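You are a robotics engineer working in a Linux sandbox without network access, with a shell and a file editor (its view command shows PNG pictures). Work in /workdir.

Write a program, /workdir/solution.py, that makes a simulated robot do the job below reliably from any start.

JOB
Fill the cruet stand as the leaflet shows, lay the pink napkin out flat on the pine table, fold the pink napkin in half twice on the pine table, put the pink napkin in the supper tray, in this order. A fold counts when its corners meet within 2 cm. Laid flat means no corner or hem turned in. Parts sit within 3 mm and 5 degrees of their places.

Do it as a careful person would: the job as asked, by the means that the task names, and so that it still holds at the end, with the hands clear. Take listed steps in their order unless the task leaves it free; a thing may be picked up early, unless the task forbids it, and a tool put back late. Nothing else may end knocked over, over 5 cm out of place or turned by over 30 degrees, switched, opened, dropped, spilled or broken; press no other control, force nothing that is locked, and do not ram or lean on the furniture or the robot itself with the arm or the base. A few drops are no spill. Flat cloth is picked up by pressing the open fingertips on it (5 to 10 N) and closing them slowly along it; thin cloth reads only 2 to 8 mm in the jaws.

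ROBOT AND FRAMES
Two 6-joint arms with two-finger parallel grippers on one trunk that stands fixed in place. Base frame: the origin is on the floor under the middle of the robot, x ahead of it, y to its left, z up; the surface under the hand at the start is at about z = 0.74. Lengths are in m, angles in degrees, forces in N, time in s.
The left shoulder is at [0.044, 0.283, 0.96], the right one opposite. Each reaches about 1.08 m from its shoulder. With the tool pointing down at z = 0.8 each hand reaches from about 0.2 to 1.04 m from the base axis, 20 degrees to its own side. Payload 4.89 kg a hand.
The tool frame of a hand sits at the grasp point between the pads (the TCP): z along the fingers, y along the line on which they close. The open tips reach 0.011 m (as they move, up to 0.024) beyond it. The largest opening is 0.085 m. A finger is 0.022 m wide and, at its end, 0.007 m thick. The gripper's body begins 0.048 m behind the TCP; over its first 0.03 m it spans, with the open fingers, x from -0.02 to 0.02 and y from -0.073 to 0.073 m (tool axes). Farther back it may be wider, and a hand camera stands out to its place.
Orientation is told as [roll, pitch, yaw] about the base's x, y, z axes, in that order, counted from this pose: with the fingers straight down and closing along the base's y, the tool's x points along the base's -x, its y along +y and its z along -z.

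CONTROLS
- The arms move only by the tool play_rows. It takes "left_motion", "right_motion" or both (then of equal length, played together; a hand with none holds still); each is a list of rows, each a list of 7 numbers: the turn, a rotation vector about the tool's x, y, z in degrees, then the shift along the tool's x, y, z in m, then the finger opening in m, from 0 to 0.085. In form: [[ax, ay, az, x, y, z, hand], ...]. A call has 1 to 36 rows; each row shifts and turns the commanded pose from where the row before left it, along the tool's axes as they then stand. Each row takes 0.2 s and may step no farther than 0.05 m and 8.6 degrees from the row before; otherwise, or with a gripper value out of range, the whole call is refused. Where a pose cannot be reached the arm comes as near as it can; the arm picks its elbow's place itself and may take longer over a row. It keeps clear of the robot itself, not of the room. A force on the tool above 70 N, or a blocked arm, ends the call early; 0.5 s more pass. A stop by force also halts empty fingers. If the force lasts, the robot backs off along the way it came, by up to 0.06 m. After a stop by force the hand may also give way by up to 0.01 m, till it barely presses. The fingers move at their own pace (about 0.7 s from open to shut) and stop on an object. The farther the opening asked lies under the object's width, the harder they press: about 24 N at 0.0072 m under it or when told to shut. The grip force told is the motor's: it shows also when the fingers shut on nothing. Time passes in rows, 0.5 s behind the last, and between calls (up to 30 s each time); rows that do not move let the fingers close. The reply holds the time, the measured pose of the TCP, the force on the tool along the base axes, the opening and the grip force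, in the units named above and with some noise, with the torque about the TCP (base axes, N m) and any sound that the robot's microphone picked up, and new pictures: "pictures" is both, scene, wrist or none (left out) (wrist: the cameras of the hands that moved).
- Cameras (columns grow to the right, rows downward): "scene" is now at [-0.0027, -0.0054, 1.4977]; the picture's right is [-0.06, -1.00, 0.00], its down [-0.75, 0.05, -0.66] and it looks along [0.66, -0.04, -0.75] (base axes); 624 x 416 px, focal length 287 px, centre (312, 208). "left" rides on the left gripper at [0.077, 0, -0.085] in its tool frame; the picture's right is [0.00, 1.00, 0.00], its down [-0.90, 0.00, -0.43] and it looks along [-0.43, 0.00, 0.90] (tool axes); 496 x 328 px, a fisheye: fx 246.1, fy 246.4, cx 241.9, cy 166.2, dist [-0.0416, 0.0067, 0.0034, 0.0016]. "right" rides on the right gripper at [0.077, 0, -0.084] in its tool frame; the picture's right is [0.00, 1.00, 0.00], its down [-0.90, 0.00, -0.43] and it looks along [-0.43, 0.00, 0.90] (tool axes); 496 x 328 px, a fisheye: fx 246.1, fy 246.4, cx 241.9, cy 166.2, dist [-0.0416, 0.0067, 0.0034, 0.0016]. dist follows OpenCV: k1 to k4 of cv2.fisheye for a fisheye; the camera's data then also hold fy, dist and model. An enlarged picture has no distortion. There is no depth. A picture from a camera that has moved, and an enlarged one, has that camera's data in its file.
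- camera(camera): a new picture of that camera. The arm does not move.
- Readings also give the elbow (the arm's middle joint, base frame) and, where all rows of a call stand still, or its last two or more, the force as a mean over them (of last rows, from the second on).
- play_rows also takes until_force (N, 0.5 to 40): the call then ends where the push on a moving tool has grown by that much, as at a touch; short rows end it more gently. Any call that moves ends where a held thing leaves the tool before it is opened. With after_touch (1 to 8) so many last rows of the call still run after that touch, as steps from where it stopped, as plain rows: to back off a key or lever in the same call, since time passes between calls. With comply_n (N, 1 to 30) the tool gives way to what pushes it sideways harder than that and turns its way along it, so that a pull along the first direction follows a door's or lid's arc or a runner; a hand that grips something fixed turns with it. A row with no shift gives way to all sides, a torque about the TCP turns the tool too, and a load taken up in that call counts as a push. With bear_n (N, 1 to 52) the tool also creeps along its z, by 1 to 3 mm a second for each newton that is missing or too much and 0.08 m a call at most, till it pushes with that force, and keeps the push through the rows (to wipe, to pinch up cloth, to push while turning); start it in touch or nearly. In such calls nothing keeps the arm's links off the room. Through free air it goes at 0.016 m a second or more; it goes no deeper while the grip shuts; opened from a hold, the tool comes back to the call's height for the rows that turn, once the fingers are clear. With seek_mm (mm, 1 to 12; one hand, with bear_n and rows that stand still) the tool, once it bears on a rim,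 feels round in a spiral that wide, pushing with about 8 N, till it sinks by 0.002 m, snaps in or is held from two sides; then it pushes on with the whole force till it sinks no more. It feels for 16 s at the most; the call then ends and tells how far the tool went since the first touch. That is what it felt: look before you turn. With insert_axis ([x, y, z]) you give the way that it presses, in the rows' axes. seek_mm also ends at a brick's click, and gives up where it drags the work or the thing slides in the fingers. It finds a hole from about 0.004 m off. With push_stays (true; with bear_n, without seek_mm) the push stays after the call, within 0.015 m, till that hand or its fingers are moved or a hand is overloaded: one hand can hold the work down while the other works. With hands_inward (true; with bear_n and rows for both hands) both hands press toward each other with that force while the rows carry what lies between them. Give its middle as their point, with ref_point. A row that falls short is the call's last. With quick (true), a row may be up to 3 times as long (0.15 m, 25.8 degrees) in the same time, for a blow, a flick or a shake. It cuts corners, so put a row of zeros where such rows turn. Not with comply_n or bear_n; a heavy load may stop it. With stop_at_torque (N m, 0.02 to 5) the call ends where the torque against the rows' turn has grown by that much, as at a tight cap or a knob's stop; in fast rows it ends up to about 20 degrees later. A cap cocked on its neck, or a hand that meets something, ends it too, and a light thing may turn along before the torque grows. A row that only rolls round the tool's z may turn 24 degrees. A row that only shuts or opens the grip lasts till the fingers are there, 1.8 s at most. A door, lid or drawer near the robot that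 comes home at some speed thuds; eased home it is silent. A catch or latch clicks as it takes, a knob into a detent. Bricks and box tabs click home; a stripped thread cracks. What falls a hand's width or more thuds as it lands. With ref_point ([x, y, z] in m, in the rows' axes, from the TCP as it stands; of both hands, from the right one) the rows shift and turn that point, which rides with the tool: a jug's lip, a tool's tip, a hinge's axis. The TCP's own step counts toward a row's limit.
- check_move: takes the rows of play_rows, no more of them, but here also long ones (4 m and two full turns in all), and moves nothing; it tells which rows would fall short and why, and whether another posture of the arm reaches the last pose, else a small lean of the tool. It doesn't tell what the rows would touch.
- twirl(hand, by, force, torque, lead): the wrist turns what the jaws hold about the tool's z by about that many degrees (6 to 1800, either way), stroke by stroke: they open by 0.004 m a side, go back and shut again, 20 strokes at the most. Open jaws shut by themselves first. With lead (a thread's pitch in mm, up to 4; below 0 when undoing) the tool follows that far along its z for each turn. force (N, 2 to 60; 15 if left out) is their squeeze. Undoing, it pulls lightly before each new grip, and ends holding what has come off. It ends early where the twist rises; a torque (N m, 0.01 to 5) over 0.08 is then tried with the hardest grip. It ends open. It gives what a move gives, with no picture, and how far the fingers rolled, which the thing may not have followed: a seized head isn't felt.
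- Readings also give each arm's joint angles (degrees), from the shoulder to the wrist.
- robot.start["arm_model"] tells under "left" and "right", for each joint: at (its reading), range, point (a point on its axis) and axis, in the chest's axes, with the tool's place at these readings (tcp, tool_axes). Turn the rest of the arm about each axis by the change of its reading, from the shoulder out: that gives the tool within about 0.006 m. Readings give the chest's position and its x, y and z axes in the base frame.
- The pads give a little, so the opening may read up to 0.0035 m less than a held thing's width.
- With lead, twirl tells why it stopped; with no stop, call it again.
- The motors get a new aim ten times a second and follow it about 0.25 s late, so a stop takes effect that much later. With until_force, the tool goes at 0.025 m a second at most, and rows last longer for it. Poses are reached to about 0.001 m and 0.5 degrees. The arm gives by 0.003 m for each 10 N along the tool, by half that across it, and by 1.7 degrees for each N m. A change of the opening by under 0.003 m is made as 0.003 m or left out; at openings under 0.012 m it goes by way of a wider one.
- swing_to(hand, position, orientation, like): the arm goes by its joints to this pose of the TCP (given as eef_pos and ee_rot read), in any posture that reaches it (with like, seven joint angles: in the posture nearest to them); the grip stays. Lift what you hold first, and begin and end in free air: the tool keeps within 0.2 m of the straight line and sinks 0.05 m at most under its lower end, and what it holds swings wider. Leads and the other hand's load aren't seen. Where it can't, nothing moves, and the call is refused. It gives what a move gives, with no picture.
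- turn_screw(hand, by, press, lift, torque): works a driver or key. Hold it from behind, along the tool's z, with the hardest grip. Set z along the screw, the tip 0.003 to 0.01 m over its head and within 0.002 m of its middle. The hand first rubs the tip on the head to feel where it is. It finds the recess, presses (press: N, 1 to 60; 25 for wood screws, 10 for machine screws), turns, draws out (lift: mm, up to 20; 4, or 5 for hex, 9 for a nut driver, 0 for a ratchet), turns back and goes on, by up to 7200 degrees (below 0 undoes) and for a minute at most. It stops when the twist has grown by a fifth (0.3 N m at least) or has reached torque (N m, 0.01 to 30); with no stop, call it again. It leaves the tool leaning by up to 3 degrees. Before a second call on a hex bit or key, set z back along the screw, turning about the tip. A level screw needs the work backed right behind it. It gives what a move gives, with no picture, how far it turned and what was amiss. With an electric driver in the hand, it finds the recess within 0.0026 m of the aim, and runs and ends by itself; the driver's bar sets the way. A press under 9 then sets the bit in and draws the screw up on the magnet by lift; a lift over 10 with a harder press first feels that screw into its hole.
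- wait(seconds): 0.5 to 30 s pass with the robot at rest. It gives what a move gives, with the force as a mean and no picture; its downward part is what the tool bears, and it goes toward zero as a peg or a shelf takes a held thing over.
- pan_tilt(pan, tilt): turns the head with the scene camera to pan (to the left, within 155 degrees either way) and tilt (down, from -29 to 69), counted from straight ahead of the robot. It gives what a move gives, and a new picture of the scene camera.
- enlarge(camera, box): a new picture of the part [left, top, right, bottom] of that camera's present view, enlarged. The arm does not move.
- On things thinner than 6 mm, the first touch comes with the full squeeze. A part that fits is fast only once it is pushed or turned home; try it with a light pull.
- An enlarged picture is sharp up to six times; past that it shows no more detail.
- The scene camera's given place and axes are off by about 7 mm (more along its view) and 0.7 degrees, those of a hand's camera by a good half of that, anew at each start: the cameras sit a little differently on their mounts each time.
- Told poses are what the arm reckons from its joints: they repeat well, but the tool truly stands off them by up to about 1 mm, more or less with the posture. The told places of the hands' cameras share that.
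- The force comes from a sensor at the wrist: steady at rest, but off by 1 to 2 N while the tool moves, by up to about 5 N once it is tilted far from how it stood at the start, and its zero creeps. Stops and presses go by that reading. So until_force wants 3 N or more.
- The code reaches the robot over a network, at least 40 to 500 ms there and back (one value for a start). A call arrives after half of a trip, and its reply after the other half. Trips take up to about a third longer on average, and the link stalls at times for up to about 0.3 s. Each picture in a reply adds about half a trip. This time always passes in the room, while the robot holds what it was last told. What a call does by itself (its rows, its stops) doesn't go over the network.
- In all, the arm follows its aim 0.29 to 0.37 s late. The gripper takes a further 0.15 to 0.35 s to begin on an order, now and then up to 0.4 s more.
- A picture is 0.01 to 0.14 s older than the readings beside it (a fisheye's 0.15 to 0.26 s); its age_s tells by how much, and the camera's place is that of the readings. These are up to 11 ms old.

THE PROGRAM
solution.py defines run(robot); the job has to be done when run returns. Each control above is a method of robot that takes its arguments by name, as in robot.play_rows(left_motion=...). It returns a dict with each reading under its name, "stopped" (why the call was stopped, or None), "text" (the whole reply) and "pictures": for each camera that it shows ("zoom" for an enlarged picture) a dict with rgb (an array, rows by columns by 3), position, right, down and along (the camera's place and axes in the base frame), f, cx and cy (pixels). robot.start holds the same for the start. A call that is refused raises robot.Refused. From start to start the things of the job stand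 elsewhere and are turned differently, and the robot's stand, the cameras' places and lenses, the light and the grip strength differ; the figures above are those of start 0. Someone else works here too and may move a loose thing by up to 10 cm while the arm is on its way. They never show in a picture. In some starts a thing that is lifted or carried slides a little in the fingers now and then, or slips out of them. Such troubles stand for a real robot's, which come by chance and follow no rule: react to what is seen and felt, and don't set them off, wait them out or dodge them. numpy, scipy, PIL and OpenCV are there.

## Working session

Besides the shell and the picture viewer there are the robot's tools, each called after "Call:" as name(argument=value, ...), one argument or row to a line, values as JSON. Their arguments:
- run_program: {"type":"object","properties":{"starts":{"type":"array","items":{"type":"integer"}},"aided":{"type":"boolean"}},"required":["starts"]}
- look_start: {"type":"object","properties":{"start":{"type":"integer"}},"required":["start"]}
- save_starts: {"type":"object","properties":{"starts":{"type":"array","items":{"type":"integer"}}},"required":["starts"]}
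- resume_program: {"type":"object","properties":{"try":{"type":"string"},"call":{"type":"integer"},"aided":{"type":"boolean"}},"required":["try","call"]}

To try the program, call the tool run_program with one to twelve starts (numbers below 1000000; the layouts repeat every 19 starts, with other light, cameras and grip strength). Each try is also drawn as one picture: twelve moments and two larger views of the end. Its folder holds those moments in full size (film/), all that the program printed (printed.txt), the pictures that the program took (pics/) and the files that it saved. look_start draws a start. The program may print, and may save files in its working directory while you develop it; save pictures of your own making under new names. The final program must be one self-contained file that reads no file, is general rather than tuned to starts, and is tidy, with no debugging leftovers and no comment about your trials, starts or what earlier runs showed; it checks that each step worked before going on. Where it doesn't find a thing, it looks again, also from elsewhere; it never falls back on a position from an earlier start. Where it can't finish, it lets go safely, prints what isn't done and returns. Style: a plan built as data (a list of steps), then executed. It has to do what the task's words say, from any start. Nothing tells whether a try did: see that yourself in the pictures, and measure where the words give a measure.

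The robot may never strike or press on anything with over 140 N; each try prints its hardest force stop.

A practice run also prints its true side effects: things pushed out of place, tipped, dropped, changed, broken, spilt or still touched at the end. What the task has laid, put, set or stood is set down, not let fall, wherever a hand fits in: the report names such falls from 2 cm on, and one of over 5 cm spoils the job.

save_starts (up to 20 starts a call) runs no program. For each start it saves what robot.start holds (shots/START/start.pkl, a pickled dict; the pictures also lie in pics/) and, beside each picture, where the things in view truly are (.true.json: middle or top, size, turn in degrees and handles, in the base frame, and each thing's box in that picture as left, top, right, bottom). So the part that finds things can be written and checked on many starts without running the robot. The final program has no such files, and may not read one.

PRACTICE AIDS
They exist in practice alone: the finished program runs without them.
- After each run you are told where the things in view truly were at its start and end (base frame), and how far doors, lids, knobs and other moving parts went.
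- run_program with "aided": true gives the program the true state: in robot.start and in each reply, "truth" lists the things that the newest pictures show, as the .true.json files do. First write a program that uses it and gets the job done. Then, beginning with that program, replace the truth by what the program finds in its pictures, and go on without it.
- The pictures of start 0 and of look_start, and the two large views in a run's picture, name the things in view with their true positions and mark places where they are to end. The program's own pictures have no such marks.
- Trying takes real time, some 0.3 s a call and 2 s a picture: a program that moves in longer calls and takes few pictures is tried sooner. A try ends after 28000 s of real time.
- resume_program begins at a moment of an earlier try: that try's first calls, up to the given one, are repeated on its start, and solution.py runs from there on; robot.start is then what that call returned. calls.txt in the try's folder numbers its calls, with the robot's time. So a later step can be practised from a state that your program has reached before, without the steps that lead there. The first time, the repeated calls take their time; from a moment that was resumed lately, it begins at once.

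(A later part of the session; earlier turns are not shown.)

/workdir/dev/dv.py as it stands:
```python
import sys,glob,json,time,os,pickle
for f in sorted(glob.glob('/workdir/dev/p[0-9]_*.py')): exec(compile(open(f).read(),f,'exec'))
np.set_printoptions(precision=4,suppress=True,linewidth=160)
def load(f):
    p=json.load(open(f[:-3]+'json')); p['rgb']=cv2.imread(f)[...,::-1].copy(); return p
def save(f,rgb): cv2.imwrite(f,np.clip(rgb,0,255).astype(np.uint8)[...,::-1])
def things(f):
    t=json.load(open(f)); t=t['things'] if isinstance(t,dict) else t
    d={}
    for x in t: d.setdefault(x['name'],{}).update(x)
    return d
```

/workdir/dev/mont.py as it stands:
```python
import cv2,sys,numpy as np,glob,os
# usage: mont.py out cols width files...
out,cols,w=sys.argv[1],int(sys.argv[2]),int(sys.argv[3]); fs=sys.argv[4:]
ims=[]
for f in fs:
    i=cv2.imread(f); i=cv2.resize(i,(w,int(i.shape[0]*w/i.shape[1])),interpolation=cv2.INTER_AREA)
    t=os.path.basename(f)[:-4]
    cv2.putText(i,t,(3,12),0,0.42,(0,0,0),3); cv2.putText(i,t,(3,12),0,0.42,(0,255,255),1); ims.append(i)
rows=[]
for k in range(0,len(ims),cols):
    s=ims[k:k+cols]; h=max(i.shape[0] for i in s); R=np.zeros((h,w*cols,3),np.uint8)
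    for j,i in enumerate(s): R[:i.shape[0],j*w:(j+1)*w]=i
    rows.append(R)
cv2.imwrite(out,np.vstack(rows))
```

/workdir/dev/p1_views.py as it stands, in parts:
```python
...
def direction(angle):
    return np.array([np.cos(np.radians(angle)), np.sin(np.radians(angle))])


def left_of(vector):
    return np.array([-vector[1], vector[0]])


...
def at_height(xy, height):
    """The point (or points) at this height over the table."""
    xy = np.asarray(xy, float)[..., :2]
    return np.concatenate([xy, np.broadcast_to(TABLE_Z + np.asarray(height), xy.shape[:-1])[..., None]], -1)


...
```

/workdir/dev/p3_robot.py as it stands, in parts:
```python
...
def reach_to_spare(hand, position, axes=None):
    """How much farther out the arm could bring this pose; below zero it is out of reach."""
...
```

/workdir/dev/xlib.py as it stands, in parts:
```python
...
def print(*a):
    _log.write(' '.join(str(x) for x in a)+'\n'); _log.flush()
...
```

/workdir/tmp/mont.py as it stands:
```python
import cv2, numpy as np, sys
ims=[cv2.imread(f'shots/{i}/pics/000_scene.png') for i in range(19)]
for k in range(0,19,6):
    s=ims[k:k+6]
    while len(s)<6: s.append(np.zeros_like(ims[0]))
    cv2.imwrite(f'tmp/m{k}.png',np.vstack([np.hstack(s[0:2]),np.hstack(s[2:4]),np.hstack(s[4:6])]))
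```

View /workdir/tmp/a.png

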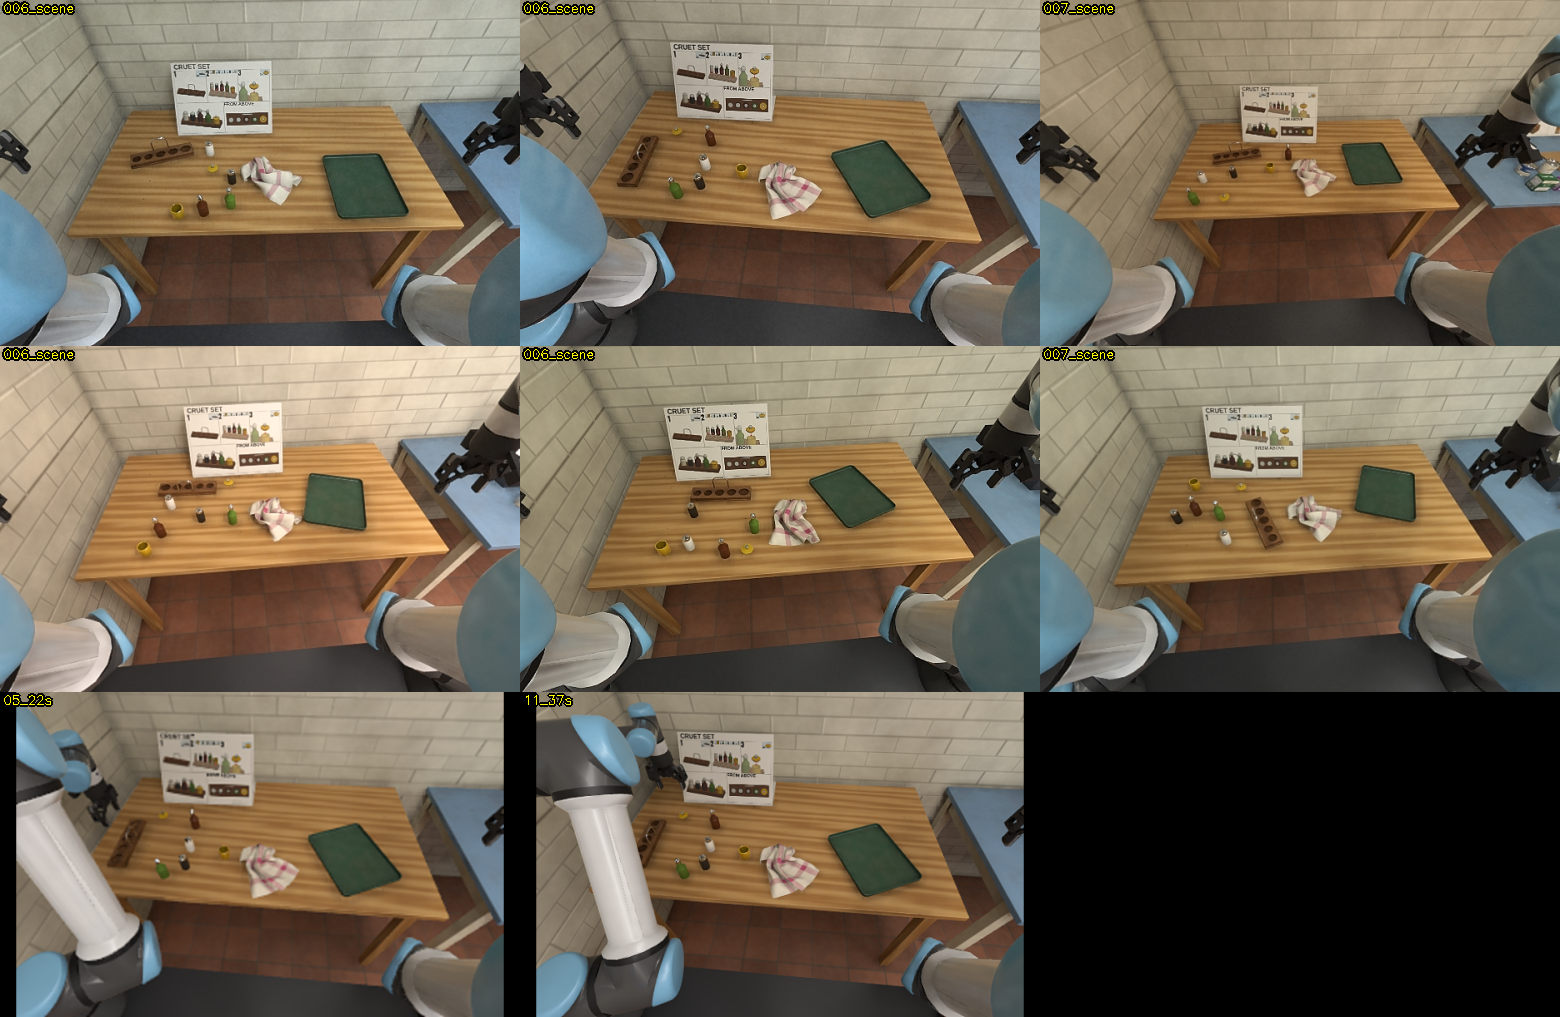

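View /workdir/tmp/b.png

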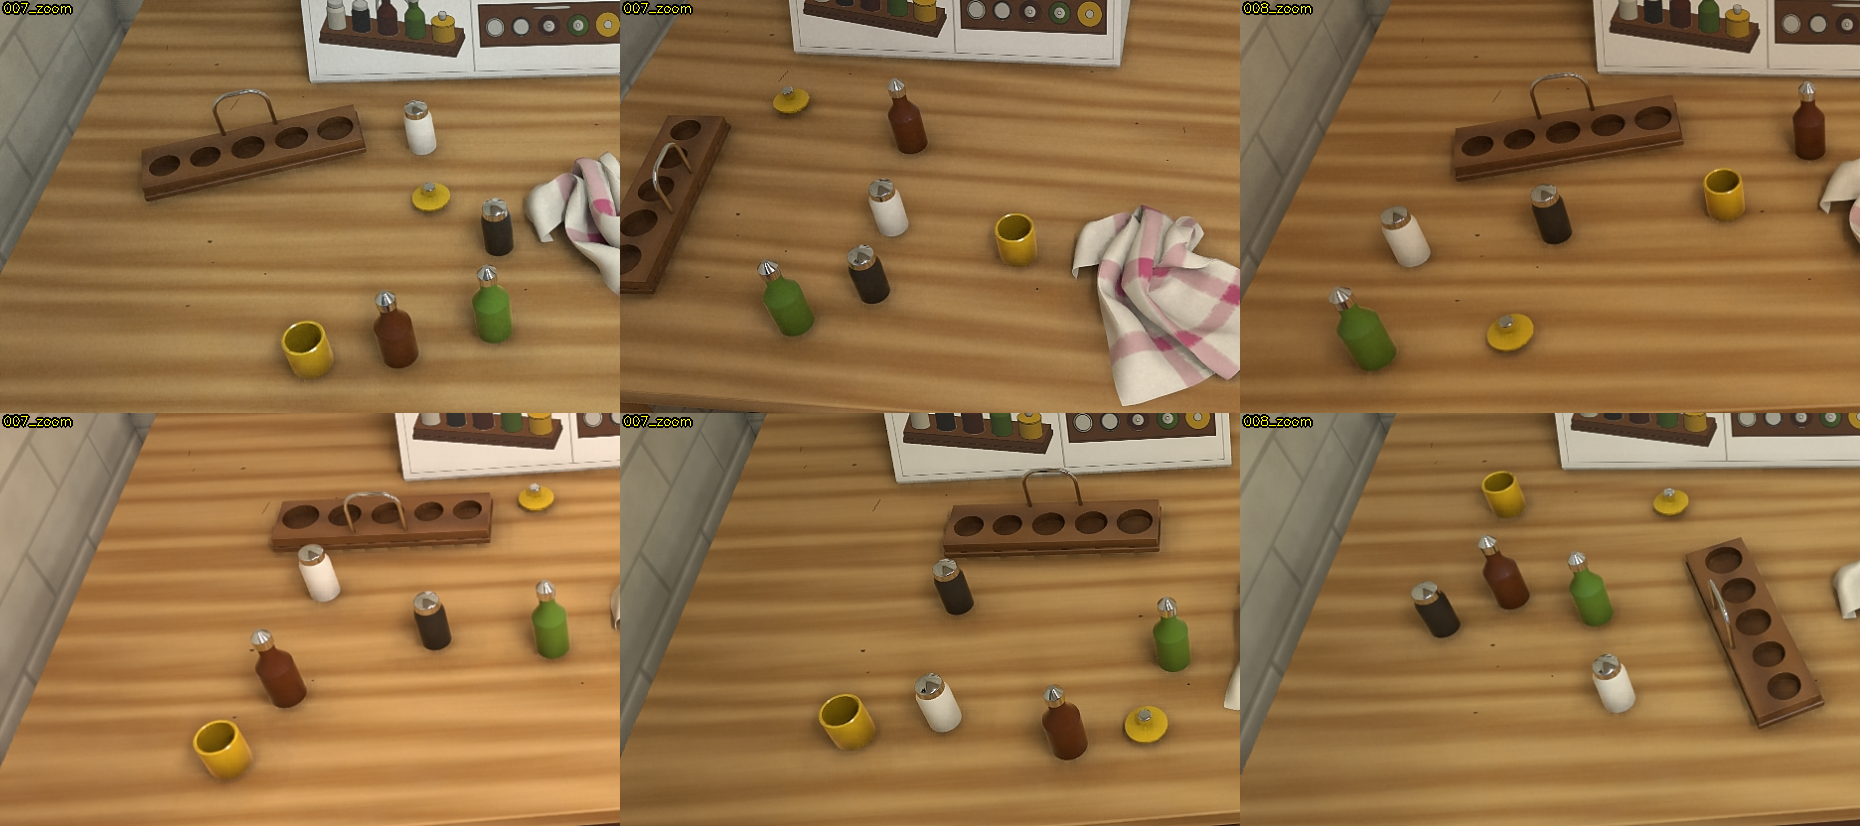

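```bash
cd /workdir; cat > tmp/c7.py <<'E'
exec(open('dev/dv.py').read())
for s in range(19):
    T={}
    for f in glob.glob(f'shots/{s}/pics/*.true.json')+glob.glob(f'shots/{s}/*.true.json'): T.update(things(f))
    if s==0: print(list(T)); print([v for k,v in T.items() if 'leaf' in k])
    lf=[v for k,v in T.items() if 'leaf' in k]; st=T.get('cruet stand')
    pts={k:np.array(v['centre'][:2]) for k,v in T.items() if k.split()[0] in('salt','pepper','vinegar','oil','mustard')}
    if st:
        for i,u in enumerate((-0.098,-0.053,-0.005,0.045,0.096)): pts[f'h{i}']=np.array(st['centre'][:2])+u*direction(st['yaw'])
    r={k:reach_to_spare('left',at_height(p,0.17)) for k,p in pts.items()}; k=min(r,key=r.get)
    out=f'{s} n={len(pts)} reach {k} {r[k]:.3f} stand {st and st["centre"][:2]} {st and st["yaw"]}'
    if lf:
        l=lf[0]; ex=direction(l['yaw']); d={k:np.abs([(p-l['centre'][:2])@ex,(p-l['centre'][:2])@left_of(ex)])-np.array(l['size'][:2])/2 for k,p in pts.items()}
        d={k:np.linalg.norm(np.maximum(v,0)) for k,v in d.items()}; k=min(d,key=d.get); out+=f' leaflet {k} {d[k]:.3f} {l["centre"]} yaw {l["yaw"]}'
    print(out)
E
python3 tmp/c7.py; ls shots/0 shots/0/pics; python3 -c "
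import pickle;d=pickle.load(open('/workdir/shots/0/start.pkl','rb'));print(d.keys());print(d['arm_model']['left'])"
```

```text
['cruet stand', 'salt pot', 'pepper pot', 'vinegar bottle', 'oil bottle', 'mustard pot', 'mustard lid', 'pink napkin', 'pine table', 'supper tray']
[]
0 n=11 reach h0 0.064 stand [0.801, 0.15] 98.0
1 n=11 reach salt pot 0.110 stand [0.809, 0.396] -73.0
2 n=11 reach h4 0.237 stand [0.713, 0.416] 89.0
3 n=11 reach salt pot 0.106 stand [0.678, 0.243] -39.0
4 n=11 reach h0 0.142 stand [0.784, 0.389] -109.0
5 n=11 reach h4 0.192 stand [0.718, 0.204] -103.0
6 n=11 reach mustard lid 0.151 stand [0.635, 0.605] -177.0
7 n=11 reach vinegar bottle 0.024 stand [0.867, 0.292] -78.0
8 n=11 reach mustard lid 0.007 stand [0.857, 0.245] 88.0
9 n=11 reach h4 0.104 stand [0.822, 0.24] 71.0
10 n=11 reach h4 0.103 stand [0.786, 0.172] -93.0 leaflet h0 0.099 [0.985, 0.164, 0.873] yaw -91.0
11 n=11 reach h4 0.130 stand [0.73, 0.506] 11.0
12 n=11 reach h4 0.071 stand [0.866, 0.33] -87.0 leaflet h4 0.067 [1.036, 0.263, 0.873] yaw -93.0
13 n=11 reach h4 0.140 stand [0.74, 0.368] 32.0 leaflet salt pot 0.111 [0.904, 0.001, 0.873] yaw -78.0
14 n=11 reach h0 0.113 stand [0.832, 0.41] -97.0 leaflet h2 0.073 [1.014, 0.192, 0.873] yaw -86.0
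15 n=11 reach oil bottle 0.029 stand [0.847, 0.229] 65.0
16 n=11 reach mustard lid 0.100 stand [0.623, 0.09] 20.0 leaflet mustard lid 0.069 [0.989, 0.117, 0.873] yaw -94.0
17 n=11 reach h0 0.158 stand [0.754, 0.204] 78.0 leaflet mustard lid 0.105 [0.98, 0.266, 0.873] yaw -94.0
18 n=11 reach pepper pot 0.039 stand [0.808, 0.457] 102.0
shots/0:
pics
start.pkl

shots/0/pics:
000_left.json
000_left.png
000_left.true.json
000_right.json
000_right.png
000_right.true.json
000_scene.json
000_scene.png
000_scene.true.json
dict_keys(['stopped', 'text', 'clock', 'left_eef_pos', 'left_ee_rot', 'left_contact_force', 'left_moment', 'left_gripper_width', 'left_grip_force', 'left_joint angles', 'left_elbow', 'right_eef_pos', 'right_ee_rot', 'right_contact_force', 'right_moment', 'right_gripper_width', 'right_grip_force', 'right_joint angles', 'right_elbow', 'chest position', 'chest axes', 'head pan, tilt', 'pictures', 'arm_model'])
{'at': [6.88, -2.25, 0.0, 101.13, 98.77, 89.91, 6.79], 'range': [[-170.0, 170.0], [-95.0, 112.0], [0.0, 0.0], [2.0, 164.0], [-66.0, 273.0], [-170.0, 170.0], [-175.0, 175.0]], 'point': [[0.06, 0.42, 0.0], [0.0435, 0.283, 0.0], [0.0435, 0.283, 0.0], [0.0426, 0.415, 0.4247], [0.4271, 0.3687, 0.3642], [0.4119, 0.2426, 0.3642], [0.511, 0.2305, 0.264]], 'axis': [[0.0, 0.0, -1.0], [0.1198, 0.9928, 0.0], [0.0, 0.0, 0.0], [0.1198, 0.9928, 0.0], [-0.1198, -0.9928, 0.0], [0.9928, -0.1198, -0.0018], [0.002, 0.0013, 1.0]], 'slides': [False, False, False, False, False, False, False], 'tcp': [0.5107, 0.2303, 0.122], 'tool_axes': [[-1.0, 0.0015, 0.002], [0.0015, 1.0, -0.0013], [-0.002, -0.0013, -1.0]]}
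```

```bash
cd /workdir; L=""; for s in 1 8 16; do L="$L $(ls runs/006_start$s/pics/*zoom.png | tail -8)"; done; python3 dev/mont.py tmp/a.png 8 230 $L; L=""; for s in 1 8; do L="$L $(ls runs/006_start$s/pics/*left.png | tail -8)"; done; python3 dev/mont.py tmp/b.png 4 460 $L
```

```text
(no output)
```

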